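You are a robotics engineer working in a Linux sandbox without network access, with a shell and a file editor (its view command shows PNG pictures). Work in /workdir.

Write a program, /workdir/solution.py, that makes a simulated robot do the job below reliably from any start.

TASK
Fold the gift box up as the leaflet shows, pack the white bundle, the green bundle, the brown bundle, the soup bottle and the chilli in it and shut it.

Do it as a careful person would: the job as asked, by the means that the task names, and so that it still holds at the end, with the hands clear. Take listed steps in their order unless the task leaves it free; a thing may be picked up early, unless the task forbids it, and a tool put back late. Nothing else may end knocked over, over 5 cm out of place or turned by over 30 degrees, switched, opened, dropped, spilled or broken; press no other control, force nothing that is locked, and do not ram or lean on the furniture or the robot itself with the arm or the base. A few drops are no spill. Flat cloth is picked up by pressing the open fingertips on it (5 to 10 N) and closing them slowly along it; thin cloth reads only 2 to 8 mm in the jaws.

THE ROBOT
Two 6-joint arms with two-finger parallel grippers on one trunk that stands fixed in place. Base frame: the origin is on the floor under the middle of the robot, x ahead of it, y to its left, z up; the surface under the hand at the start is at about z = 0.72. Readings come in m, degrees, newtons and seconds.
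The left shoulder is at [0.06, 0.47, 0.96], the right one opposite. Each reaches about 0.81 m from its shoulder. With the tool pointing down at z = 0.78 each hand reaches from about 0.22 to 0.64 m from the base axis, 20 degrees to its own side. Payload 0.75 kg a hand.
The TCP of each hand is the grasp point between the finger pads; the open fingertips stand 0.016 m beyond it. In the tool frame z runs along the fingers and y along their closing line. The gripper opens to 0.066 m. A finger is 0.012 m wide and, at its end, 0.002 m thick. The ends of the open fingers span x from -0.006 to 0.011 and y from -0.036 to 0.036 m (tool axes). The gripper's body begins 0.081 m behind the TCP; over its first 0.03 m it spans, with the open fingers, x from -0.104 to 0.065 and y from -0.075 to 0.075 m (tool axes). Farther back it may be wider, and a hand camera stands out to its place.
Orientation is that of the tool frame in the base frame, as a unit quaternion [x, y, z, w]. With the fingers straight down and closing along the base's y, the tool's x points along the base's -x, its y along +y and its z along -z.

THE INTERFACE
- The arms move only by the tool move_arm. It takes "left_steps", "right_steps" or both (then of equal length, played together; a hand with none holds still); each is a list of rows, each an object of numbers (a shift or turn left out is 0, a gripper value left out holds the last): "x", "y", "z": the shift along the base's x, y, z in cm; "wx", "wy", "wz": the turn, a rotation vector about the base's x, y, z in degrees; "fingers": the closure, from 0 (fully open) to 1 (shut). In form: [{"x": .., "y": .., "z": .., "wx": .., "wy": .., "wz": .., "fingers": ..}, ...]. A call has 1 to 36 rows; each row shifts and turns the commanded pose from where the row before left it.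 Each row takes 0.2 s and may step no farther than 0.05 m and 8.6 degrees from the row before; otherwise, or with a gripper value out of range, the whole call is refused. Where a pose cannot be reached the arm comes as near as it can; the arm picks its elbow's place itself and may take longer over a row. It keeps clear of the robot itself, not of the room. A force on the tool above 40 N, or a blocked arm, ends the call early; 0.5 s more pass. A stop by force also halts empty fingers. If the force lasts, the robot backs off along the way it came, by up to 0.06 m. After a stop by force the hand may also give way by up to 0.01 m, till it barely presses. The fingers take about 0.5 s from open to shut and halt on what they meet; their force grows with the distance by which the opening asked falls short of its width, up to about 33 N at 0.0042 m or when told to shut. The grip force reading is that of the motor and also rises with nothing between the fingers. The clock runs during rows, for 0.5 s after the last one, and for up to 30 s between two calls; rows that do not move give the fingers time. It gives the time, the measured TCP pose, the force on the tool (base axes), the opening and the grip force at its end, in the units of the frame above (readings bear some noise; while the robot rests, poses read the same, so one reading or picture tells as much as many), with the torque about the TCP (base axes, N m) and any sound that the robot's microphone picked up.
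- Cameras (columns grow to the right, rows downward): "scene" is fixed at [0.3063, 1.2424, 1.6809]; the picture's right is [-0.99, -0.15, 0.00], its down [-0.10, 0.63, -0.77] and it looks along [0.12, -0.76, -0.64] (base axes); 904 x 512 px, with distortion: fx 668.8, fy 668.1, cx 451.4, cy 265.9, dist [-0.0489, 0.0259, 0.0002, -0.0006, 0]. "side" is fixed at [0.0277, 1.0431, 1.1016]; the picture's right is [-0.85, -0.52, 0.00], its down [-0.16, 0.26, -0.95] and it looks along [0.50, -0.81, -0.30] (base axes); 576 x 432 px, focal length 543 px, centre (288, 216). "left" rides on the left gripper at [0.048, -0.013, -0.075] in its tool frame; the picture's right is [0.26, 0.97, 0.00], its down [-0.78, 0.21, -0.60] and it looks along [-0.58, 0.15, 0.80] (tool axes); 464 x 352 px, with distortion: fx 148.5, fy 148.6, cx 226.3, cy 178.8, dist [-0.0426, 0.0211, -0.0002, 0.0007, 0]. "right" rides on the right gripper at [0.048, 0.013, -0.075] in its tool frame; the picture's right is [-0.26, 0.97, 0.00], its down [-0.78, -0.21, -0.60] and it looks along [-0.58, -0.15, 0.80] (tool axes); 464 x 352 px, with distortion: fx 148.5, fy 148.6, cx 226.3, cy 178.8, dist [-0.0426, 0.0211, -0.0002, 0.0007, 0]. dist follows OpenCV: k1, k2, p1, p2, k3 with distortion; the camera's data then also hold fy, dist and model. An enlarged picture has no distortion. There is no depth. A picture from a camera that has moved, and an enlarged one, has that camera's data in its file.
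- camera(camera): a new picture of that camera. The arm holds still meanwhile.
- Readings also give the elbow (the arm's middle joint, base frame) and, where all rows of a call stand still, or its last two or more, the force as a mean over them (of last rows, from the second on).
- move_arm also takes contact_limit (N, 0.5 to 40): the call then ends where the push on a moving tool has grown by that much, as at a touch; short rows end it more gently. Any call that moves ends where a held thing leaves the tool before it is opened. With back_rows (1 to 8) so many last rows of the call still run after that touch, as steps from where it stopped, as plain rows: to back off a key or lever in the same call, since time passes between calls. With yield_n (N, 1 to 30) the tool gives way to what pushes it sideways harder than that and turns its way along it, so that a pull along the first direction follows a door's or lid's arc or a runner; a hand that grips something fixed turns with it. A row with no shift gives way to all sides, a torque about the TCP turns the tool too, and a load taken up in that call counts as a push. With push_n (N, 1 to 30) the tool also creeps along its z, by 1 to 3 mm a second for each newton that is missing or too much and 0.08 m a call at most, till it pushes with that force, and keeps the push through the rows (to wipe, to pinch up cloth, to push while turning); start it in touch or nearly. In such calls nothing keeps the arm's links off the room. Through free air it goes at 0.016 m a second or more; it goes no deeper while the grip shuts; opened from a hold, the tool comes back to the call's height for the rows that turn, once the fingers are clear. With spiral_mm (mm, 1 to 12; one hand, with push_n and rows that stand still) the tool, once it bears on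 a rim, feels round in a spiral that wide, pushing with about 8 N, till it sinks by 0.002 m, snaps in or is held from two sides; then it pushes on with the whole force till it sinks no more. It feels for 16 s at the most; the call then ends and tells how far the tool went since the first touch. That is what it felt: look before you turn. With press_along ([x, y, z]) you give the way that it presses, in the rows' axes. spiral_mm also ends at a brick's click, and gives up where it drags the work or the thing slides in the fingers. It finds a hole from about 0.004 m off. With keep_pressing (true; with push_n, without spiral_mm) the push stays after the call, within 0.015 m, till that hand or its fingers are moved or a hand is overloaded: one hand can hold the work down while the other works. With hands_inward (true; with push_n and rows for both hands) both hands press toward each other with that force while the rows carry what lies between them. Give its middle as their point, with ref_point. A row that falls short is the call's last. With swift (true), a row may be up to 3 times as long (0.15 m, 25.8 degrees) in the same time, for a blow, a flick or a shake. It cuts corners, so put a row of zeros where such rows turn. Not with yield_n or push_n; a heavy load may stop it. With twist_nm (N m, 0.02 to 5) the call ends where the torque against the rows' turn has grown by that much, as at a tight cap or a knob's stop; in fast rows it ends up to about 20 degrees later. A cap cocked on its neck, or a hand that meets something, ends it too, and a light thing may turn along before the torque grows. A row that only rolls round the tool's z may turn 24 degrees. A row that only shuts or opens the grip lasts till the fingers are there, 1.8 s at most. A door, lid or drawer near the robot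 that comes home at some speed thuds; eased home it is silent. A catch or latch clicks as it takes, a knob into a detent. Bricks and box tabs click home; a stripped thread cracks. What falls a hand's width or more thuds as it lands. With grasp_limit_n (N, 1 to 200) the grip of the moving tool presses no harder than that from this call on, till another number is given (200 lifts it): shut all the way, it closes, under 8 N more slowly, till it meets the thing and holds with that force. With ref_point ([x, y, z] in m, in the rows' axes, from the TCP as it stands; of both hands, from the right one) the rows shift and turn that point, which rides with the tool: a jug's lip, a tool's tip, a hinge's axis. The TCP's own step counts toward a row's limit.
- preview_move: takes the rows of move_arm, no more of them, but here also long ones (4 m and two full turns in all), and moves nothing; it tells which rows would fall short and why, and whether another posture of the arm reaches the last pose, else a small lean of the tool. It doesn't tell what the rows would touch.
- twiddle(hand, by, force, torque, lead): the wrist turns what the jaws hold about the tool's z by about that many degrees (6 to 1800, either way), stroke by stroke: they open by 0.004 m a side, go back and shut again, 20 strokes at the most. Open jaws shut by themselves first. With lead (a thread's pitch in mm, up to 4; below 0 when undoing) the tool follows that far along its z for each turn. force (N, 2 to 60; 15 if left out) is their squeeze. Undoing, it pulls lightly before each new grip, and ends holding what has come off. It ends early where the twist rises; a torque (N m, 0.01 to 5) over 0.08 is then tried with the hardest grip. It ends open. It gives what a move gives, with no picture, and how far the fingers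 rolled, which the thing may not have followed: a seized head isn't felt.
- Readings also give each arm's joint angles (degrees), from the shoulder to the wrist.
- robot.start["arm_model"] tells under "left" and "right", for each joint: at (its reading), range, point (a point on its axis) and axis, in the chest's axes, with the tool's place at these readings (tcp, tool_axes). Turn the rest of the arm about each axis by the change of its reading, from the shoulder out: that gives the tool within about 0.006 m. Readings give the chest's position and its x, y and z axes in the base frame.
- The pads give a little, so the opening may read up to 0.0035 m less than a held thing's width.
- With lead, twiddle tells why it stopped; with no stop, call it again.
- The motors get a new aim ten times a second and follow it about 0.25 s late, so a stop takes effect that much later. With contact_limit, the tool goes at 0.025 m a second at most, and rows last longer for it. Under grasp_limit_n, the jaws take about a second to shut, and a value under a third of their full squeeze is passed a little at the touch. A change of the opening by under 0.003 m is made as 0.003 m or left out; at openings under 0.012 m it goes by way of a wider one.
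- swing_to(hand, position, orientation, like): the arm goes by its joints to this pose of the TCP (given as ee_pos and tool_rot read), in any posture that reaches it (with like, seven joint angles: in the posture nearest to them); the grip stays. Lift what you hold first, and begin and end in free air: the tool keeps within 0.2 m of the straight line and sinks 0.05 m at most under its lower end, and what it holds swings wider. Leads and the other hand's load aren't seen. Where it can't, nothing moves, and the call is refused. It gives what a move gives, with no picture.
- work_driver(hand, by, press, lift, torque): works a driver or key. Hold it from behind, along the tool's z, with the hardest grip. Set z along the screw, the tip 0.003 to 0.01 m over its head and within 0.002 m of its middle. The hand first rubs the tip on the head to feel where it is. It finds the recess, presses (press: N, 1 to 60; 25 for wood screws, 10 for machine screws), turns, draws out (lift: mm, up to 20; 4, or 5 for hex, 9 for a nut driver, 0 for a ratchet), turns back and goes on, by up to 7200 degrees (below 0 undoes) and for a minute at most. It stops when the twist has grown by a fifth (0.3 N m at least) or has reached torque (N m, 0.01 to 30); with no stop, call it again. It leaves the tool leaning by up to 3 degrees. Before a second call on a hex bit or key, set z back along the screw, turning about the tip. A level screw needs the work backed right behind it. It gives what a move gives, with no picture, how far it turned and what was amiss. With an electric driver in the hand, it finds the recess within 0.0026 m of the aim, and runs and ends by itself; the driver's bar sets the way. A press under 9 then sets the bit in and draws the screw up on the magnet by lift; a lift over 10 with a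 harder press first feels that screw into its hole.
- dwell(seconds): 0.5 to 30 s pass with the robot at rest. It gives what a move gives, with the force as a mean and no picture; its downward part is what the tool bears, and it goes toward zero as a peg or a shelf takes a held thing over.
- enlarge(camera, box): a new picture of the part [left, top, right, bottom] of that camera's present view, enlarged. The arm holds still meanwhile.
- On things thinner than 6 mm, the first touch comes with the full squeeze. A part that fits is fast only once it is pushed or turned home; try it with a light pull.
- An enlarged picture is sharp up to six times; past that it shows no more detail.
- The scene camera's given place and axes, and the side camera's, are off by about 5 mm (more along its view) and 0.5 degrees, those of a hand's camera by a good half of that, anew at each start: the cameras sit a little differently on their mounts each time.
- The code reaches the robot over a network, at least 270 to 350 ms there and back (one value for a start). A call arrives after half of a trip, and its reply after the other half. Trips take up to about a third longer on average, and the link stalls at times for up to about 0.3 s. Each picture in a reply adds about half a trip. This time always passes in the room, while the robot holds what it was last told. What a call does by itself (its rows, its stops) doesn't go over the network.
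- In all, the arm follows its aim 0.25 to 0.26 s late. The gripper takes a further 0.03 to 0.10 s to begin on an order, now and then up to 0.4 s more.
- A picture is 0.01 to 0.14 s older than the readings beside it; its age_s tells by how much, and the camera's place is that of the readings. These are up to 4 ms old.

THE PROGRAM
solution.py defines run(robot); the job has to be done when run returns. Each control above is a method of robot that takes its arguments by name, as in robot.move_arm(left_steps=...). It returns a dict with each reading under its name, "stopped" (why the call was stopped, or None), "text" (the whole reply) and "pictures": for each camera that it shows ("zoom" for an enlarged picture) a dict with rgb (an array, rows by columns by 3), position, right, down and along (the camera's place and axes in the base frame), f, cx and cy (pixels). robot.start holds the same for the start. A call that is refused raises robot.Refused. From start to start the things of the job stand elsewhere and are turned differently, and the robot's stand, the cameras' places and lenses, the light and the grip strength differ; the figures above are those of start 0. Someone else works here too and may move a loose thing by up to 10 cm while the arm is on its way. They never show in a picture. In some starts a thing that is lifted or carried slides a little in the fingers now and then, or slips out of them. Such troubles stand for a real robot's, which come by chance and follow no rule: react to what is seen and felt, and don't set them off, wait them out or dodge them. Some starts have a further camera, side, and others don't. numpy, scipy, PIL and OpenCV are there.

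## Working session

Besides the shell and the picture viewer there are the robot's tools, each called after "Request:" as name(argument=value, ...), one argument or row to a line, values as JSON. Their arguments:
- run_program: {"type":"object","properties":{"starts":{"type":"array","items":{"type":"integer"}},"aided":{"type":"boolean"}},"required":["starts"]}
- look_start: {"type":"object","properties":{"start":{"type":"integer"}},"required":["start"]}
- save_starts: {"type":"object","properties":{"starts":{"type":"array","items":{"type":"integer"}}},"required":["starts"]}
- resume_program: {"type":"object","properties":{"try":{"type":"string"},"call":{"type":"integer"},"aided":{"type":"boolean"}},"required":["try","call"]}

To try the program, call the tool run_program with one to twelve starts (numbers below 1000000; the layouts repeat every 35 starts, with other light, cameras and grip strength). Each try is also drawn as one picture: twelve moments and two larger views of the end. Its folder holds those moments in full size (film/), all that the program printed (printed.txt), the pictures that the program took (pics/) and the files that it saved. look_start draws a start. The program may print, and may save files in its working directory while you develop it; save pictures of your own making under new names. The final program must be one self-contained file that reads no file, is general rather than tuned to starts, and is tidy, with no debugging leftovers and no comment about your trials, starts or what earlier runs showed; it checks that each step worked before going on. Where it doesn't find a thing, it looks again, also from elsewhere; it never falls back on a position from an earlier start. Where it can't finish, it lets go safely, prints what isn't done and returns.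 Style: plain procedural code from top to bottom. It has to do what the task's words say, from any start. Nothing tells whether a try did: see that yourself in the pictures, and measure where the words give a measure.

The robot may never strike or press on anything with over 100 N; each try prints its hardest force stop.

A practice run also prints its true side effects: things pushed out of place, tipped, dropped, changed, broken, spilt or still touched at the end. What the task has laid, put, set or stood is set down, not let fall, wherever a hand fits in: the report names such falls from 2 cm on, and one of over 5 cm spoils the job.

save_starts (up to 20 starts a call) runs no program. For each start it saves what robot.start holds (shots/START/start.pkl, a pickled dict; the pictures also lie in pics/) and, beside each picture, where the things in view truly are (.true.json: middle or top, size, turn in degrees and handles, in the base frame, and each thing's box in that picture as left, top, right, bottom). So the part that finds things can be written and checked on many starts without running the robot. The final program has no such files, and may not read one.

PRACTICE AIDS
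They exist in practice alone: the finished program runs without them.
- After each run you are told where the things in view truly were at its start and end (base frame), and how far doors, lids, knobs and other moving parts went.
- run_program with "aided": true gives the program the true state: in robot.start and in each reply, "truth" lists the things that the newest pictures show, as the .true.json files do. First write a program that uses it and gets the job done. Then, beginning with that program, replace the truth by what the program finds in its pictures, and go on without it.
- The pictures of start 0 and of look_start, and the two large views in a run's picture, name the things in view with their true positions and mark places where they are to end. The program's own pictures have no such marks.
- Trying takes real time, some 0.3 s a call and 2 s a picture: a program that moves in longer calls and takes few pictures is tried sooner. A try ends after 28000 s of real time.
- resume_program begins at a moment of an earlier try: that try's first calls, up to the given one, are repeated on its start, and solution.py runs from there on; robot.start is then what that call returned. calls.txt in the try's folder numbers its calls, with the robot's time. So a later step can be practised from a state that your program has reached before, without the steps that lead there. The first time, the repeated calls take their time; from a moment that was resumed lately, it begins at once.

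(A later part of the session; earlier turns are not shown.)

View /workdir/tmp/leaf.png

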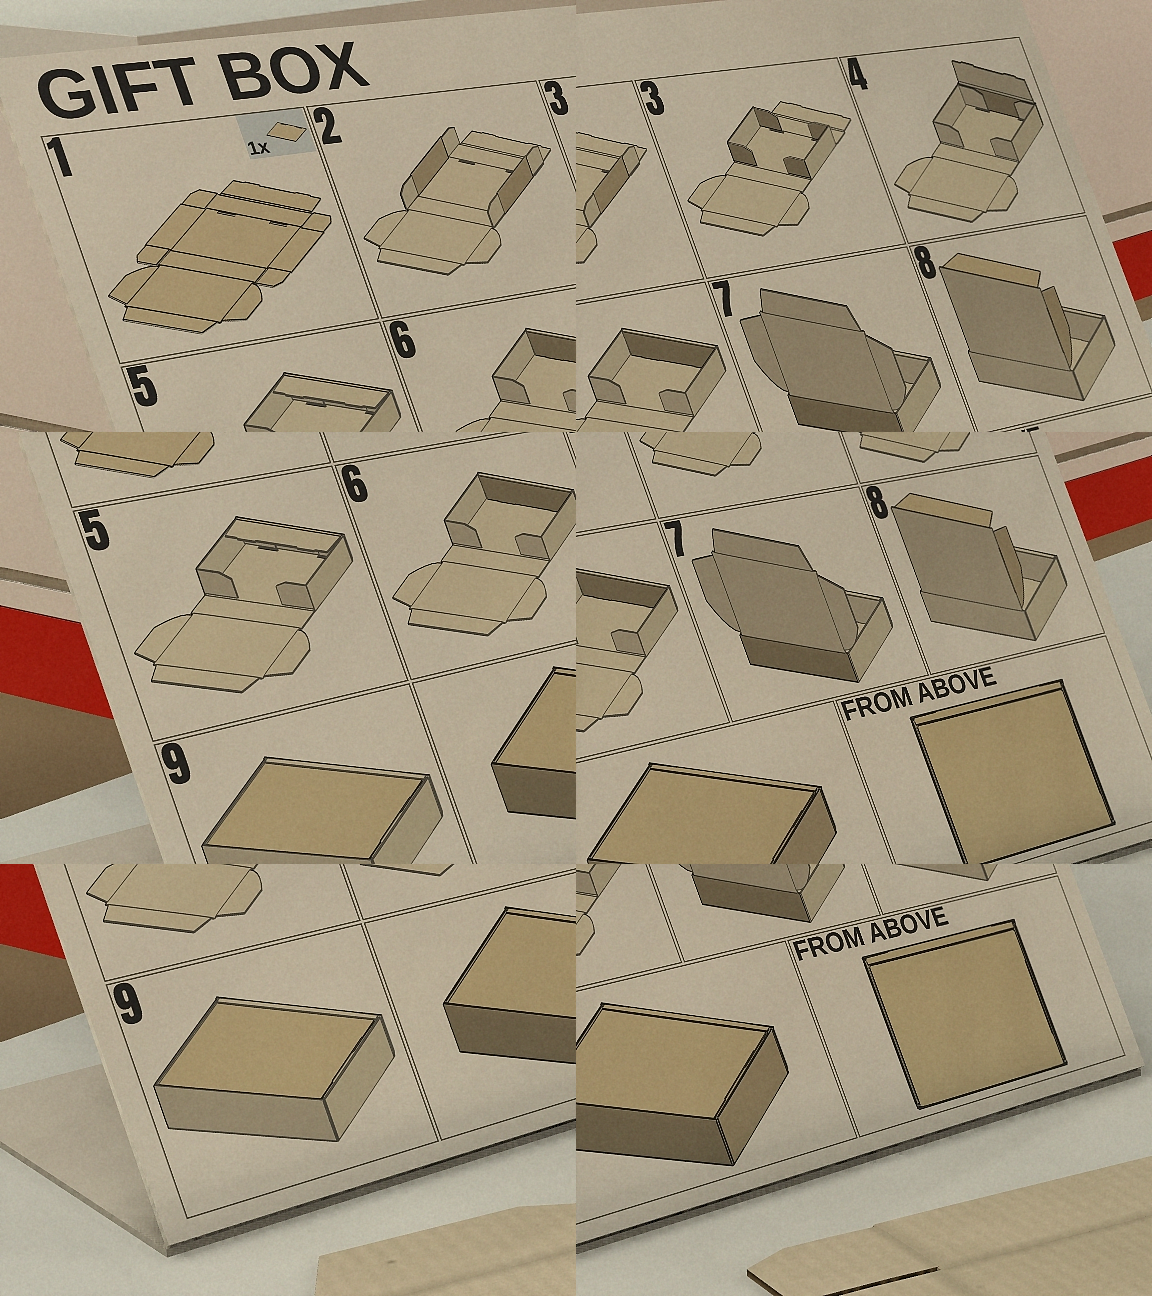

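View /workdir/runs/002_start0/pics/009_zoom.png

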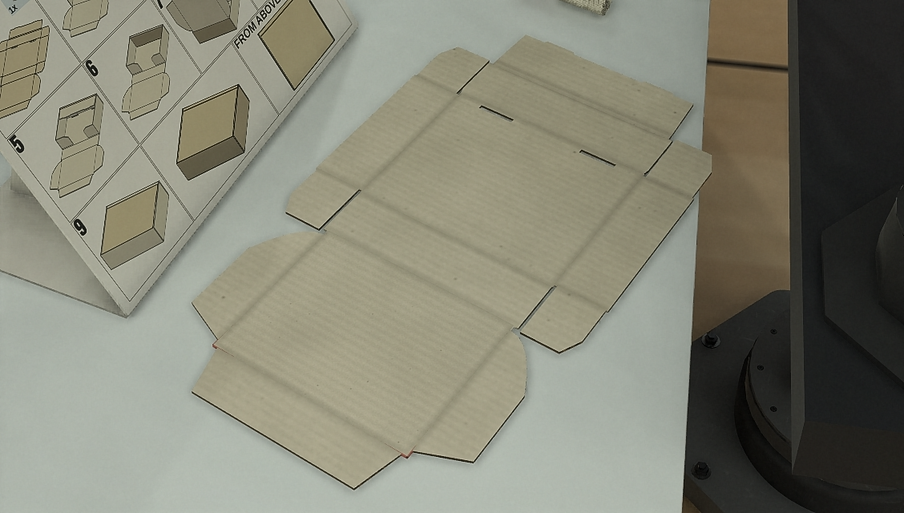

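View /workdir/runs/002_start0/pics/010_zoom.png

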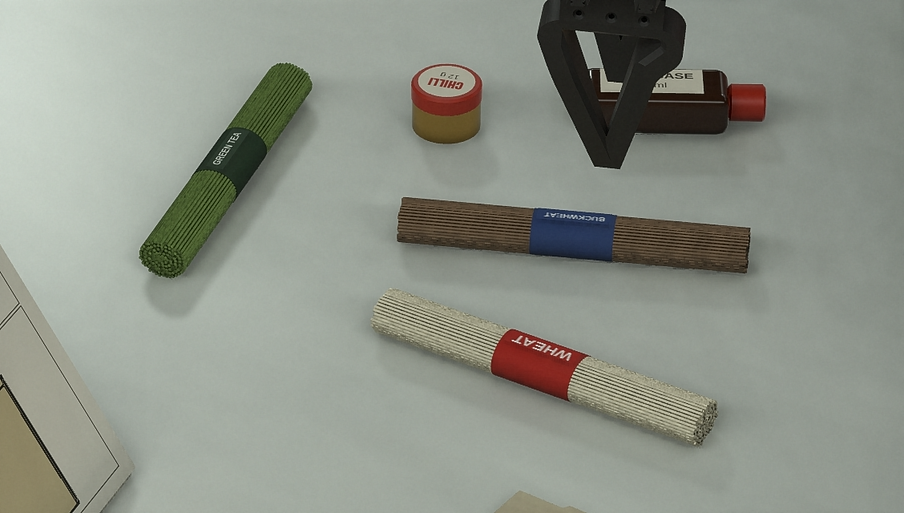

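```bash
cd /workdir && python3 -c "
import json,pickle,glob
import numpy as np
from PIL import Image
for s in range(20):
    d={}
    for f in glob.glob(f'shots/{s}/pics/*.true.json'):
        for t in json.load(open(f))['things']: d[t['name']]=t
    st=pickle.load(open(f'shots/{s}/start.pkl','rb'))
    print(s, list(st['pictures']), st['chest position'], st['pictures']['scene']['position'], st['pictures']['scene']['along'],st['pictures']['scene']['f'], st['pictures']['scene']['rgb'].shape, st['pictures']['side']['position'] if 'side' in st['pictures'] else None)
    for n in ['gift box','gift box inside','white bundle','green bundle','brown bundle','soup bottle','chilli']:
        t=d.get(n)
        if t: print('   ',n,t.get('centre',t.get('top')),t['size'],t['yaw'],end=';')
    print()
    print('   ',[n for n in d if n.startswith('gift box ') and n not in ('gift box inside','gift box inner wall','gift box wall top','gift box front wall','gift box right front ear','gift box left front ear','gift box right side','gift box left side','gift box back wall','gift box right back ear')])
for k in range(2):
  W=Image.new('RGB',(678*3,384*3))
  for i in range(9):
    W.paste(Image.open(f'shots/{1+k*9+i}/pics/000_scene.png').resize((678,384)),((i%3)*678,(i//3)*384))
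  W.save(f'tmp/sc{k}.png')
"
```

```text
0 ['scene', 'right', 'left', 'side'] [-0.0, -0.0002, 0.96] [0.3063 1.2424 1.6809] [ 0.1162 -0.76   -0.6394] 668.8 (512, 904, 3) [0.0277 1.0431 1.1016]
    gift box [0.428, 0.296, 0.721] [0.203, 0.163, 0.003] -25.0;    gift box inside [0.429, 0.297, 0.723] [0.176, 0.126] -25.0;    white bundle [0.436, -0.002, 0.73] [0.17, 0.024, 0.02] -22.0;    green bundle [0.61, -0.14, 0.73] [0.17, 0.024, 0.02] -101.0;    brown bundle [0.433, -0.108, 0.73] [0.17, 0.024, 0.02] 0.0;    soup bottle [0.397, -0.23, 0.732] [0.094, 0.032, 0.024] -173.0;    chilli [0.51, -0.209, 0.733] [0.036, 0.036, 0.026] -7.0;
    []
1 ['scene', 'right', 'left', 'side'] [-0.0, -0.0001, 0.9601] [ 0.0523 -0.4262  1.6613] [ 0.3304  0.412  -0.8491] 489.7 (512, 904, 3) [0.255  0.897  1.1735]
    gift box [0.391, 0.119, 0.721] [0.203, 0.163, 0.003] 34.0;    gift box inside [0.39, 0.12, 0.723] [0.176, 0.126] 34.0;    white bundle [0.344, -0.133, 0.73] [0.17, 0.024, 0.02] -35.0;    green bundle [0.52, -0.347, 0.73] [0.17, 0.024, 0.02] 162.0;    brown bundle [0.356, -0.35, 0.73] [0.17, 0.024, 0.02] -126.0;    soup bottle [0.595, -0.113, 0.732] [0.094, 0.032, 0.024] -170.0;    chilli [0.611, -0.191, 0.733] [0.036, 0.036, 0.026] -2.0;
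    ['gift box left back ear']
2 ['scene', 'right', 'left', 'side'] [-0.0001, 0.0, 0.96] [ 0.9008 -0.2131  1.6298] [-0.5318  0.2512 -0.8087] 530.2 (512, 904, 3) [ 0.1506 -0.0657  1.8515]
    gift box [0.309, 0.153, 0.721] [0.203, 0.163, 0.003] 11.0;    gift box inside [0.309, 0.154, 0.723] [0.176, 0.126] 11.0;    white bundle [0.321, -0.154, 0.73] [0.17, 0.024, 0.02] -4.0;    green bundle [0.528, -0.316, 0.73] [0.17, 0.024, 0.02] -142.0;    brown bundle [0.289, -0.232, 0.73] [0.17, 0.024, 0.02] 11.0;    soup bottle [0.495, -0.049, 0.732] [0.094, 0.032, 0.024] -139.0;    chilli [0.272, -0.36, 0.733] [0.036, 0.036, 0.026] -158.0;
    []
3 ['scene', 'right', 'left', 'side'] [-0.0001, 0.0001, 0.9602] [0.1895 0.9922 1.7473] [ 0.2409 -0.6604 -0.7112] 595.0 (512, 904, 3) [0.1482 1.2738 1.2047]
    gift box [0.444, 0.152, 0.721] [0.203, 0.163, 0.003] 18.0;    gift box inside [0.443, 0.154, 0.723] [0.176, 0.126] 18.0;    white bundle [0.369, -0.107, 0.73] [0.17, 0.024, 0.02] 6.0;    green bundle [0.427, -0.221, 0.73] [0.17, 0.024, 0.02] 30.0;    brown bundle [0.512, -0.362, 0.73] [0.17, 0.024, 0.02] 178.0;    soup bottle [0.59, -0.063, 0.732] [0.094, 0.032, 0.024] -156.0;    chilli [0.703, -0.207, 0.733] [0.036, 0.036, 0.026] 43.0;
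    ['gift box left back ear']
4 ['scene', 'right', 'left', 'side'] [0.0001, -0.0, 0.96] [0.2422 0.8087 1.5326] [ 0.1537 -0.6486 -0.7454] 430.6 (512, 904, 3) [-0.242   1.5744  1.5302]
    gift box [0.382, 0.235, 0.721] [0.203, 0.163, 0.003] 6.0;    gift box inside [0.382, 0.236, 0.723] [0.176, 0.126] 6.0;    white bundle [0.452, -0.033, 0.73] [0.17, 0.024, 0.02] -3.0;    green bundle [0.329, -0.1, 0.73] [0.17, 0.024, 0.02] 1.0;    brown bundle [0.402, -0.261, 0.73] [0.17, 0.024, 0.02] 103.0;    soup bottle [0.558, -0.122, 0.732] [0.094, 0.032, 0.024] 160.0;    chilli [0.477, -0.279, 0.733] [0.036, 0.036, 0.026] -151.0;
    ['gift box left back ear']
5 ['scene', 'right', 'left', 'side'] [-0.0003, -0.0, 0.9598] [-0.0341 -0.6206  1.8942] [ 0.2963  0.5026 -0.8121] 668.8 (512, 904, 3) [ 0.1446 -0.7802  1.1007]
    gift box [0.365, 0.239, 0.721] [0.203, 0.163, 0.003] -19.0;    gift box inside [0.366, 0.241, 0.723] [0.176, 0.126] -19.0;    white bundle [0.366, -0.008, 0.73] [0.17, 0.024, 0.02] -3.0;    green bundle [0.356, -0.128, 0.73] [0.17, 0.024, 0.02] -17.0;    brown bundle [0.46, -0.283, 0.73] [0.17, 0.024, 0.02] 4.0;    soup bottle [0.308, -0.262, 0.732] [0.094, 0.032, 0.024] 98.0;    chilli [0.502, -0.169, 0.733] [0.036, 0.036, 0.026] -173.0;
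    []
6 ['scene', 'right', 'left', 'side'] [-0.0, -0.0001, 0.9601] [ 0.0928 -0.397   1.5958] [ 0.3008  0.4909 -0.8177] 487.7 (512, 904, 3) [ 0.136  -1.0839  1.1883]
    gift box [0.362, 0.225, 0.721] [0.203, 0.163, 0.003] 11.0;    gift box inside [0.362, 0.227, 0.723] [0.176, 0.126] 11.0;    white bundle [0.358, -0.005, 0.73] [0.17, 0.024, 0.02] -174.0;    green bundle [0.661, -0.142, 0.73] [0.17, 0.024, 0.02] -67.0;    brown bundle [0.318, -0.183, 0.73] [0.17, 0.024, 0.02] 136.0;    soup bottle [0.479, -0.271, 0.732] [0.094, 0.032, 0.024] -27.0;    chilli [0.432, -0.08, 0.733] [0.036, 0.036, 0.026] 82.0;
    ['gift box left back ear']
7 ['scene', 'right', 'left', 'side'] [0.0001, -0.0, 0.9601] [ 0.025  -0.3334  1.5971] [ 0.4268  0.4281 -0.7966] 560.1 (512, 904, 3) [ 1.069  -0.4225  1.2093]
    gift box [0.378, 0.171, 0.721] [0.203, 0.163, 0.003] -6.0;    gift box inside [0.378, 0.173, 0.723] [0.176, 0.126] -6.0;    white bundle [0.377, -0.069, 0.73] [0.17, 0.024, 0.02] -6.0;    green bundle [0.509, -0.294, 0.73] [0.17, 0.024, 0.02] 177.0;    brown bundle [0.586, -0.085, 0.73] [0.17, 0.024, 0.02] -17.0;    soup bottle [0.607, -0.234, 0.732] [0.094, 0.032, 0.024] 180.0;    chilli [0.43, -0.197, 0.733] [0.036, 0.036, 0.026] -16.0;
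    []
8 ['scene', 'right', 'left', 'side'] [0.0001, 0.0001, 0.9601] [-0.1384 -0.5085  1.3859] [ 0.5382  0.5393 -0.6477] 647.5 (512, 904, 3) [ 0.0392 -1.0881  1.2886]
    gift box [0.403, 0.135, 0.721] [0.203, 0.163, 0.003] -14.0;    gift box inside [0.403, 0.137, 0.723] [0.176, 0.126] -14.0;    white bundle [0.651, -0.158, 0.73] [0.17, 0.024, 0.02] 1.0;    green bundle [0.363, -0.097, 0.73] [0.17, 0.024, 0.02] 5.0;    brown bundle [0.292, -0.243, 0.73] [0.17, 0.024, 0.02] -85.0;    soup bottle [0.568, -0.072, 0.732] [0.094, 0.032, 0.024] 10.0;    chilli [0.394, -0.284, 0.733] [0.036, 0.036, 0.026] -145.0;
    ['gift box left back ear']
9 ['scene', 'right', 'left', 'side'] [-0.0001, -0.0, 0.9599] [0.3616 0.6108 1.6309] [ 0.0194 -0.5614 -0.8273] 427.1 (512, 904, 3) [ 0.3356 -0.8806  1.1057]
    gift box [0.399, 0.111, 0.721] [0.203, 0.163, 0.003] 15.0;    gift box inside [0.398, 0.113, 0.723] [0.176, 0.126] 15.0;    white bundle [0.467, -0.145, 0.73] [0.17, 0.024, 0.02] -7.0;    green bundle [0.341, -0.219, 0.73] [0.17, 0.024, 0.02] -3.0;    brown bundle [0.313, -0.306, 0.73] [0.17, 0.024, 0.02] 2.0;    soup bottle [0.552, -0.236, 0.732] [0.094, 0.032, 0.024] 88.0;    chilli [0.517, -0.355, 0.733] [0.036, 0.036, 0.026] 4.0;
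    ['gift box left back ear']
10 ['scene', 'right', 'left', 'side'] [0.0, -0.0001, 0.9602] [0.0183 0.9052 1.4323] [ 0.3843 -0.6284 -0.6763] 509.9 (512, 904, 3) [ 0.4875 -0.7433  1.0757]
    gift box [0.427, 0.309, 0.721] [0.203, 0.163, 0.003] 25.0;    gift box inside [0.426, 0.31, 0.723] [0.176, 0.126] 25.0;    white bundle [0.28, -0.221, 0.73] [0.17, 0.024, 0.02] 15.0;    green bundle [0.405, 0.035, 0.73] [0.17, 0.024, 0.02] 3.0;    brown bundle [0.552, 0.058, 0.73] [0.17, 0.024, 0.02] -78.0;    soup bottle [0.384, -0.113, 0.732] [0.094, 0.032, 0.024] -160.0;    chilli [0.536, -0.145, 0.733] [0.036, 0.036, 0.026] 108.0;
    ['gift box left back ear']
11 ['scene', 'right', 'left', 'side'] [-0.0002, -0.0, 0.9599] [0.229  0.8778 1.3773] [ 0.2485 -0.7783 -0.5766] 585.9 (512, 904, 3) [-0.027   1.6786  1.2473]
    gift box [0.418, 0.134, 0.721] [0.203, 0.163, 0.003] -30.0;    gift box inside [0.419, 0.136, 0.723] [0.176, 0.126] -30.0;    white bundle [0.46, -0.124, 0.73] [0.17, 0.024, 0.02] -3.0;    green bundle [0.512, -0.406, 0.73] [0.17, 0.024, 0.02] 12.0;    brown bundle [0.364, -0.271, 0.73] [0.17, 0.024, 0.02] -141.0;    soup bottle [0.599, -0.291, 0.732] [0.094, 0.032, 0.024] -38.0;    chilli [0.546, -0.189, 0.733] [0.036, 0.036, 0.026] -116.0;
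    []
12 ['scene', 'right', 'left', 'side'] [0.0001, -0.0001, 0.96] [0.1625 0.6695 1.5308] [ 0.3121 -0.554  -0.7718] 429.7 (512, 904, 3) [0.1087 1.2697 1.1393]
    gift box [0.347, 0.157, 0.721] [0.203, 0.163, 0.003] 0.0;    gift box inside [0.347, 0.159, 0.723] [0.176, 0.126] 0.0;    white bundle [0.444, -0.057, 0.73] [0.17, 0.024, 0.02] -170.0;    green bundle [0.339, -0.143, 0.73] [0.17, 0.024, 0.02] -20.0;    brown bundle [0.516, -0.283, 0.73] [0.17, 0.024, 0.02] 161.0;    soup bottle [0.634, -0.091, 0.732] [0.094, 0.032, 0.024] 38.0;    chilli [0.518, -0.149, 0.733] [0.036, 0.036, 0.026] -58.0;
    ['gift box left back ear']
13 ['scene', 'right', 'left', 'side'] [-0.0, -0.0002, 0.9601] [0.0018 0.8157 1.4353] [ 0.4388 -0.5397 -0.7185] 629.0 (512, 904, 3) [ 0.1512 -0.6901  1.1672]
    gift box [0.381, 0.266, 0.721] [0.203, 0.163, 0.003] 14.0;    gift box inside [0.381, 0.268, 0.723] [0.176, 0.126] 14.0;    white bundle [0.307, -0.016, 0.73] [0.17, 0.024, 0.02] 3.0;    green bundle [0.351, -0.13, 0.73] [0.17, 0.024, 0.02] 13.0;    brown bundle [0.518, -0.241, 0.73] [0.17, 0.024, 0.02] 20.0;    soup bottle [0.581, -0.023, 0.732] [0.094, 0.032, 0.024] -36.0;    chilli [0.517, -0.121, 0.733] [0.036, 0.036, 0.026] -148.0;
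    ['gift box left back ear']
14 ['scene', 'right', 'left', 'side'] [0.0001, 0.0001, 0.96] [ 1.2568 -0.2907  1.5302] [-0.798   0.1705 -0.5781] 572.0 (512, 904, 3) [0.1733 1.0753 1.1867]
    gift box [0.36, 0.316, 0.721] [0.203, 0.163, 0.003] 21.0;    gift box inside [0.359, 0.317, 0.723] [0.176, 0.126] 21.0;    white bundle [0.363, 0.026, 0.73] [0.17, 0.024, 0.02] -13.0;    green bundle [0.319, -0.107, 0.73] [0.17, 0.024, 0.02] -16.0;    brown bundle [0.432, -0.242, 0.73] [0.17, 0.024, 0.02] 18.0;    soup bottle [0.512, -0.068, 0.732] [0.094, 0.032, 0.024] 67.0;    chilli [0.581, -0.08, 0.733] [0.036, 0.036, 0.026] -174.0;
    ['gift box left back ear']
15 ['scene', 'right', 'left', 'side'] [0.0, -0.0001, 0.96] [0.0026 0.8276 1.4423] [ 0.4673 -0.5974 -0.6517] 507.2 (512, 904, 3) [0.4847 1.0735 1.0614]
    gift box [0.42, 0.267, 0.721] [0.203, 0.163, 0.003] 4.0;    gift box inside [0.42, 0.269, 0.723] [0.176, 0.126] 4.0;    white bundle [0.402, -0.018, 0.73] [0.17, 0.024, 0.02] -1.0;    green bundle [0.333, -0.115, 0.73] [0.17, 0.024, 0.02] 10.0;    brown bundle [0.437, -0.28, 0.73] [0.17, 0.024, 0.02] 95.0;    soup bottle [0.552, -0.156, 0.732] [0.094, 0.032, 0.024] 3.0;    chilli [0.533, 0.023, 0.733] [0.036, 0.036, 0.026] 29.0;
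    ['gift box left back ear']
16 ['scene', 'right', 'left', 'side'] [-0.0002, -0.0002, 0.96] [-0.0781  0.8557  1.4233] [ 0.4647 -0.5621 -0.6842] 556.5 (512, 904, 3) [ 0.1829 -0.6502  1.1132]
    gift box [0.383, 0.34, 0.721] [0.203, 0.163, 0.003] 12.0;    gift box inside [0.382, 0.341, 0.723] [0.176, 0.126] 12.0;    white bundle [0.361, 0.064, 0.73] [0.17, 0.024, 0.02] 19.0;    green bundle [0.329, -0.133, 0.73] [0.17, 0.024, 0.02] -118.0;    brown bundle [0.502, -0.109, 0.73] [0.17, 0.024, 0.02] -118.0;    soup bottle [0.514, 0.054, 0.732] [0.094, 0.032, 0.024] 25.0;    chilli [0.556, 0.129, 0.733] [0.036, 0.036, 0.026] 54.0;
    ['gift box right lid wing']
17 ['scene', 'right', 'left', 'side'] [-0.0001, 0.0001, 0.9602] [0.1083 0.8502 1.4327] [ 0.3491 -0.6714 -0.6537] 463.5 (512, 904, 3) [ 0.943  -0.622   1.1503]
    gift box [0.376, 0.231, 0.721] [0.203, 0.163, 0.003] 26.0;    gift box inside [0.376, 0.233, 0.723] [0.176, 0.126] 26.0;    white bundle [0.331, -0.019, 0.73] [0.17, 0.024, 0.02] 8.0;    green bundle [0.417, -0.127, 0.73] [0.17, 0.024, 0.02] -3.0;    brown bundle [0.39, -0.185, 0.73] [0.17, 0.024, 0.02] 1.0;    soup bottle [0.378, -0.313, 0.732] [0.094, 0.032, 0.024] -53.0;    chilli [0.548, -0.279, 0.733] [0.036, 0.036, 0.026] 20.0;
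    ['gift box left back ear']
18 ['scene', 'right', 'left', 'side'] [-0.0001, 0.0001, 0.96] [ 1.1311 -0.1885  1.4435] [-0.7719  0.162  -0.6148] 668.8 (512, 904, 3) [0.0119 0.8703 1.1585]
    gift box [0.366, 0.159, 0.721] [0.203, 0.163, 0.003] 23.0;    gift box inside [0.365, 0.16, 0.723] [0.176, 0.126] 23.0;    white bundle [0.544, -0.19, 0.73] [0.17, 0.024, 0.02] 97.0;    green bundle [0.352, -0.169, 0.73] [0.17, 0.024, 0.02] -40.0;    brown bundle [0.381, -0.38, 0.73] [0.17, 0.024, 0.02] 87.0;    soup bottle [0.466, -0.219, 0.732] [0.094, 0.032, 0.024] -100.0;    chilli [0.521, -0.347, 0.733] [0.036, 0.036, 0.026] -7.0;
    ['gift box left back ear']
19 ['scene', 'right', 'left', 'side'] [0.0001, -0.0001, 0.96] [0.2709 0.8459 1.5139] [ 0.1536 -0.6636 -0.7322] 454.9 (512, 904, 3) [ 1.0633 -0.8688  1.3791]
    gift box [0.35, 0.23, 0.721] [0.203, 0.163, 0.003] 16.0;    gift box inside [0.35, 0.232, 0.723] [0.176, 0.126] 16.0;    white bundle [0.394, -0.033, 0.73] [0.17, 0.024, 0.02] 17.0;    green bundle [0.362, -0.106, 0.73] [0.17, 0.024, 0.02] -4.0;    brown bundle [0.402, -0.234, 0.73] [0.17, 0.024, 0.02] 57.0;    soup bottle [0.586, 0.027, 0.732] [0.094, 0.032, 0.024] -14.0;    chilli [0.52, -0.135, 0.733] [0.036, 0.036, 0.026] 33.0;
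    []
```

View /workdir/tmp/sc0.png

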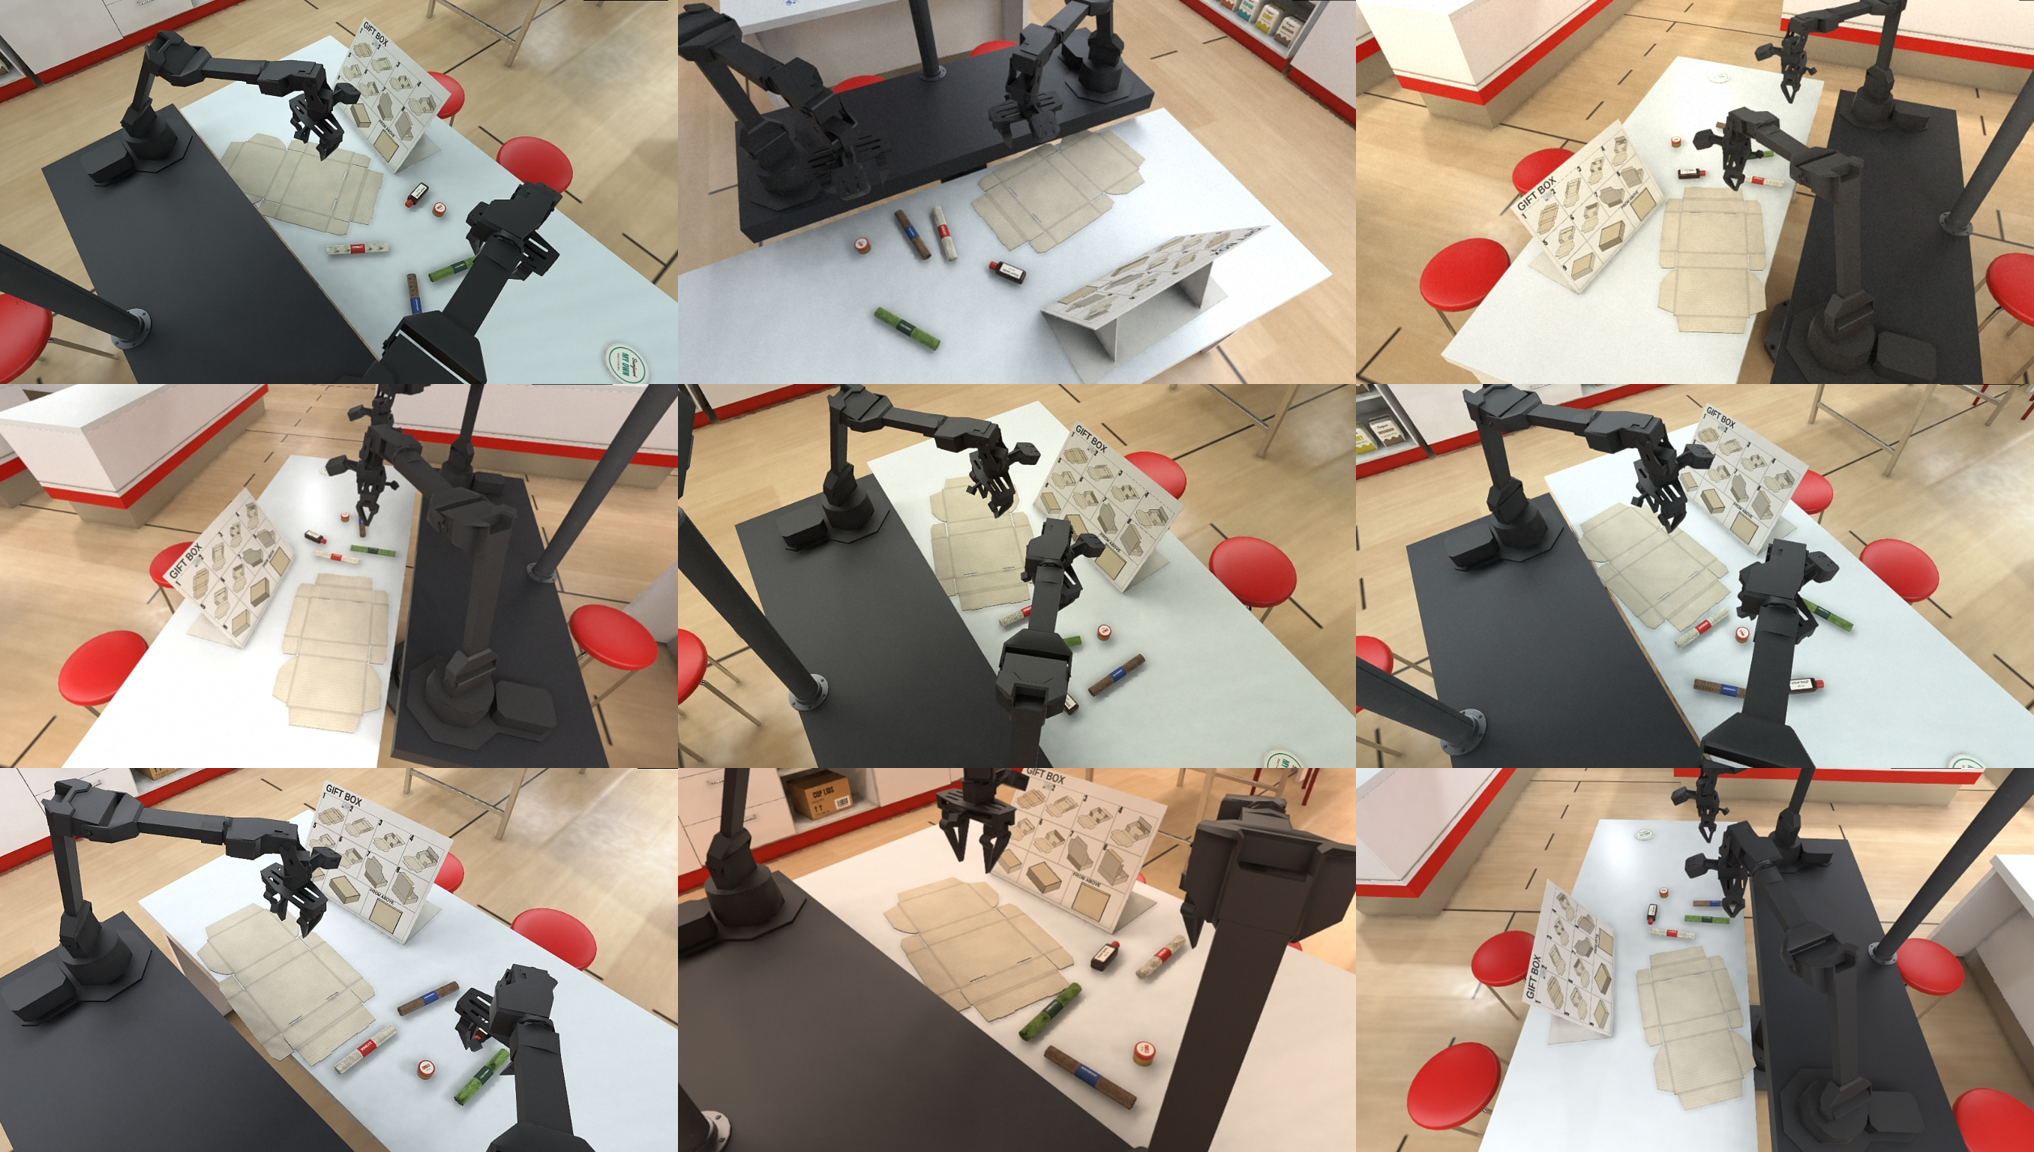

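```bash
cd /workdir && python3 -c "import mujoco" ; python3 -c "import matplotlib"; python3 -c "import numba"; which gcc g++ cc; python3 --version; cat > solution.py <<'EOF'
import numpy as np, pickle, time, os
from PIL import Image
def run(robot):
    s = robot.start
    print(os.getcwd())
    print(s['left_ee_pos'], s['left_tool_rot'])
    def show(r,t0):
        print('--',round(time.time()-t0,2), r['t'], r['left_ee_pos'], r['left_tool_rot'], r['left_contact_force'], r['left_joint angles'], r['left_gripper_width'], list(r['pictures']), r['stopped'], len(r.get('truth',[])))
    t0=time.time()
    r = robot.move_arm(left_steps=[dict(z=2)]*5)
    print(r['text']); print(r.keys()); show(r,t0)
    for i in range(3):
        t0=time.time(); r = robot.move_arm(left_steps=[dict(z=0)]*1); show(r,t0)
    for i in range(6):
        t0=time.time(); r = robot.move_arm(left_steps=[dict(x=0.2)]*1); show(r,t0)
    for i in range(6):
        t0=time.time(); r = robot.move_arm(left_steps=[dict(x=-0.2)]*1); show(r,t0)
    for i in range(6):
        t0=time.time(); r = robot.move_arm(left_steps=[dict(z=-0.2)]*1); show(r,t0)
    for i in range(6):
        t0=time.time(); r = robot.move_arm(left_steps=[dict(z=0.2)]*1); show(r,t0)
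    t0=time.time(); r = robot.move_arm(left_steps=[dict(z=0)]*36); show(r,t0)
    t0=time.time(); r = robot.preview_move(left_steps=[dict(x=50)]); print(r)
    t0=time.time(); r = robot.dwell(seconds=1); print(r['text'], time.time()-t0)
    for cam in ['left','scene']:
        t0=time.time(); r = robot.camera(camera=cam); print(r['text'], r.keys(), time.time()-t0, [t['name'] for t in r['truth']])
    for x in (365,455):
        for y in (230,305,380):
            t0=time.time(); r = robot.enlarge(camera='scene', box=[x-20,y,x+130,y+85]); print(r['text'], r.keys(), time.time()-t0, [t['name'] for t in r['truth']])
            print([t for t in r['truth'] if 'lid' in t['name'] or 'tuck' in t['name'] or t['name']=='gift box'])
EOF
```

```text
Python 3.13.15Traceback (most recent call last):
  File "<string>", line 1, in <module>
    import matplotlib
ModuleNotFoundError: No module named 'matplotlib'
Traceback (most recent call last):
  File "<string>", line 1, in <module>
    import numba
ModuleNotFoundError: No module named 'numba'
which: no gcc in (/usr/local/sbin:/usr/local/bin:/usr/sbin:/usr/bin:/sbin:/bin)
which: no g++ in (/usr/local/sbin:/usr/local/bin:/usr/sbin:/usr/bin:/sbin:/bin)
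which: no cc in (/usr/local/sbin:/usr/local/bin:/usr/sbin:/usr/bin:/sbin:/bin)
```

Request:
run_program(
  starts=[9],
  aided=true,
)

```text
start 9: the program ran to its end; ended at 47 s after 39 calls; force stops 0; side effects: none; picture: runs/003_start9/film.png
truly, at the start (base frame, m): gift box middle [0.399, 0.111, 0.721], turned 15.0 degrees; white bundle middle [0.467, -0.145, 0.73], turned -7.0 degrees; gift box inside top [0.398, 0.113, 0.723], turned 15.0 degrees; green bundle middle [0.341, -0.219, 0.73], turned -3.0 degrees; brown bundle middle [0.313, -0.306, 0.73], turned 2.0 degrees; soup bottle middle [0.552, -0.236, 0.732], turned 88.0 degrees; chilli middle [0.517, -0.355, 0.733], turned 4.0 degrees; gift box left front ear middle [0.303, -0.026, 0.721], turned to -0.0 degrees (shut 90.0, open 0.0); gift box left side middle [0.275, 0.078, 0.721], turned to 0.0 degrees (shut 90.0, open 0.0); gift box front wall middle [0.427, 0.007, 0.721], turned to -0.0 degrees (shut 90.0, open 0.0); gift box wall top middle [0.435, -0.022, 0.721], turned to -0.0 degrees (shut 90.0, open 0.0); gift box inner wall middle [0.442, -0.05, 0.721], turned to -0.0 degrees (shut 90.0, open 0.0); gift box left back ear middle [0.247, 0.182, 0.721], turned to 0.0 degrees (shut 90.0, open 0.0); gift box back wall middle [0.37, 0.216, 0.721], turned to -0.0 degrees (shut 90.0, open 0.0); gift box right front ear middle [0.55, 0.041, 0.721], turned to -0.0 degrees (shut 90.0, open 0.0); gift box right side middle [0.522, 0.145, 0.721], turned to 0.0 degrees (shut 90.0, open 0.0)
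truly, at the end (base frame, m): gift box middle [0.399, 0.111, 0.721], turned 15.0 degrees; white bundle middle [0.467, -0.145, 0.73], turned -7.0 degrees; gift box inside top [0.398, 0.113, 0.723], turned 15.0 degrees; green bundle middle [0.341, -0.219, 0.73], turned -3.0 degrees; brown bundle middle [0.313, -0.306, 0.73], turned 2.0 degrees; soup bottle middle [0.552, -0.236, 0.732], turned 88.0 degrees; chilli middle [0.517, -0.355, 0.733], turned 4.0 degrees; gift box left front ear middle [0.303, -0.026, 0.721], turned to -0.0 degrees (shut 90.0, open 0.0); gift box left side middle [0.275, 0.078, 0.721], turned to 0.0 degrees (shut 90.0, open 0.0); gift box front wall middle [0.427, 0.007, 0.721], turned to -0.0 degrees (shut 90.0, open 0.0); gift box wall top middle [0.435, -0.022, 0.721], turned to -0.0 degrees (shut 90.0, open 0.0); gift box left back ear middle [0.247, 0.182, 0.721], turned to 0.0 degrees (shut 90.0, open 0.0); gift box inner wall middle [0.442, -0.05, 0.721], turned to -0.0 degrees (shut 90.0, open 0.0); gift box back wall middle [0.37, 0.216, 0.721], turned to -0.0 degrees (shut 90.0, open 0.0)
truly, parts that move: gift box left front ear turns from 90 (shut) to 0 (open) degrees: -0 at the start, -0 to -0 on the way, -0 at the end; gift box left side turns from 90 (shut) to 0 (open) degrees: 0 at the start, 0 to 0 on the way, 0 at the end; gift box front wall turns from 90 (shut) to 0 (open) degrees: -0 at the start, -0 to -0 on the way, -0 at the end; gift box wall top turns from 90 (shut) to 0 (open) degrees: -0 at the start, -0 to -0 on the way, -0 at the end; gift box inner wall turns from 90 (shut) to 0 (open) degrees: -0 at the start, -0 to -0 on the way, -0 at the end; gift box left back ear turns from 90 (shut) to 0 (open) degrees: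 0 at the start, 0 to 0 on the way, 0 at the end; gift box back wall turns from 90 (shut) to 0 (open) degrees: -0 at the start, -0 to -0 on the way, -0 at the end; gift box right front ear turns from 90 (shut) to 0 (open) degrees: -0 at the start, -0 to -0 on the way, -0 at the end
 left back ear', 'gift box inner wall', 'gift box back wall']
[{'name': 'gift box', 'centre': [0.399, 0.111, 0.721], 'size': [0.203, 0.163, 0.003], 'yaw': 15.0, 'tilt': 0, 'foot_top_z': [0.72, 0.723]}]
5.90 times; it has an f, cx and cy of its own dict_keys(['stopped', 'text', '5.90 times; it has an f, cx and cy of its own', 'truth', 'pictures']) 1.0760002136230469 ['gift box', 'white bundle', 'gift box inside', 'green bundle', 'brown bundle', 'soup bottle', 'chilli', 'gift box left front ear', 'gift box left side', 'gift box front wall', 'gift box wall top', 'gift box left back ear', 'gift box inner wall', 'gift box back wall']
[{'name': 'gift box', 'centre': [0.399, 0.111, 0.721], 'size': [0.203, 0.163, 0.003], 'yaw': 15.0, 'tilt': 0, 'foot_top_z': [0.72, 0.723]}]
5.99 times; it has an f, cx and cy of its own dict_keys(['stopped', 'text', '5.99 times; it has an f, cx and cy of its own', 'truth', 'pictures']) 1.0771574974060059 ['gift box', 'white bundle', 'gift box inside', 'green bundle', 'brown bundle', 'soup bottle', 'chilli', 'gift box left front ear', 'gift box left side', 'gift box front wall', 'gift box wall top', 'gift box left back ear', 'gift box inner wall', 'gift box back wall']
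[{'name': 'gift box', 'centre': [0.399, 0.111, 0.721], 'size': [0.203, 0.163, 0.003], 'yaw': 15.0, 'tilt': 0, 'foot_top_z': [0.72, 0.723]}]
5.96 times; it has an f, cx and cy of its own dict_keys(['stopped', 'text', '5.96 times; it has an f, cx and cy of its own', 'truth', 'pictures']) 1.11057710647583 ['gift box', 'white bundle', 'gift box inside', 'green bundle', 'brown bundle', 'soup bottle', 'chilli', 'gift box left front ear', 'gift box left side', 'gift box front wall', 'gift box wall top', 'gift box left back ear', 'gift box inner wall', 'gift box back wall']
[{'name': 'gift box', 'centre': [0.399, 0.111, 0.721], 'size': [0.203, 0.163, 0.003], 'yaw': 15.0, 'tilt': 0, 'foot_top_z': [0.72, 0.723]}]
5.87 times; it has an f, cx and cy of its own dict_keys(['stopped', 'text', '5.87 times; it has an f, cx and cy of its own', 'truth', 'pictures']) 1.1997668743133545 ['gift box', 'white bundle', 'gift box inside', 'green bundle', 'brown bundle', 'soup bottle', 'chilli', 'gift box left front ear', 'gift box left side', 'gift box front wall', 'gift box wall top', 'gift box left back ear', 'gift box inner wall', 'gift box back wall']
[{'name': 'gift box', 'centre': [0.399, 0.111, 0.721], 'size': [0.203, 0.163, 0.003], 'yaw': 15.0, 'tilt': 0, 'foot_top_z': [0.72, 0.723]}]
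```

```bash
cd /workdir && cat > tmp/rect.py <<'EOF'
import json,sys,numpy as np,cv2
def load(p):
    c=json.load(open(p+'.json')); c['rgb']=cv2.imread(p+'.png'); return c
def proj(c,P):
    d=P-np.array(c['position']); x=d@np.array(c['right']); y=d@np.array(c['down']); z=d@np.array(c['along'])
    x=x/z;y=y/z
    if 'dist' in c:
        k1,k2,p1,p2,k3=c['dist']; r=x*x+y*y; g=1+k1*r+k2*r*r+k3*r**3
        x,y=x*g+2*p1*x*y+p2*(r+2*x*x), y*g+p1*(r+2*y*y)+2*p2*x*y
    return np.stack([c['f']*x+c['cx'],c.get('fy',c['f'])*y+c['cy']],-1)
def rect(cs,c0,yaw,ur,vr,res,z=0.723):
    u=np.arange(ur[0],ur[1],res); v=np.arange(vr[1],vr[0],-res)
    U,V=np.meshgrid(u,v); a=np.radians(yaw)
    P=np.stack([c0[0]+U*np.cos(a)-V*np.sin(a),c0[1]+U*np.sin(a)+V*np.cos(a),0*U+z],-1)
    out=np.zeros(U.shape+(3,),np.uint8)
    for c in cs:
        q=proj(c,P).astype(np.float32)-0.5; h,w=c['rgb'].shape[:2]
        m=(q[...,0]>1)&(q[...,0]<w-2)&(q[...,1]>1)&(q[...,1]<h-2)
        out[m]=cv2.remap(c['rgb'],q[...,0],q[...,1],cv2.INTER_CUBIC)[m]
    return out
def grid(out,ur,vr,res,step=0.02):
    for u in np.arange(np.ceil(ur[0]/step)*step,ur[1],step):
        x=int(round((u-ur[0])/res)); cv2.line(out,(x,0),(x,12),(0,0,255),1); cv2.putText(out,str(int(round(u*1000))),(x-12,24),0,0.35,(0,0,255),1)
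        for v in np.arange(np.ceil(vr[0]/step)*step,vr[1],step):
            y=int(round((vr[1]-v)/res)); cv2.circle(out,(x,y),1,(0,0,255),-1)
    for v in np.arange(np.ceil(vr[0]/step)*step,vr[1],step):
        y=int(round((vr[1]-v)/res)); cv2.putText(out,str(int(round(v*1000))),(0,y+4),0,0.35,(0,0,255),1)
if __name__=='__main__':
    cs=[load('runs/003_start9/pics/039_scene')]+[load(f'runs/003_start9/pics/0{i}_zoom') for i in range(40,46)]
    ur=(-.18,.18);vr=(-.22,.37);res=0.0004
    out=rect(cs,[0.399,0.111],15,ur,vr,res)
    out=np.clip((out.astype(float)-100)*1.8,0,255).astype(np.uint8)
    grid(out,ur,vr,res)
    cv2.imwrite('tmp/rect.png',out)
EOF
python3 tmp/rect.py
```

```text
(no output)
```

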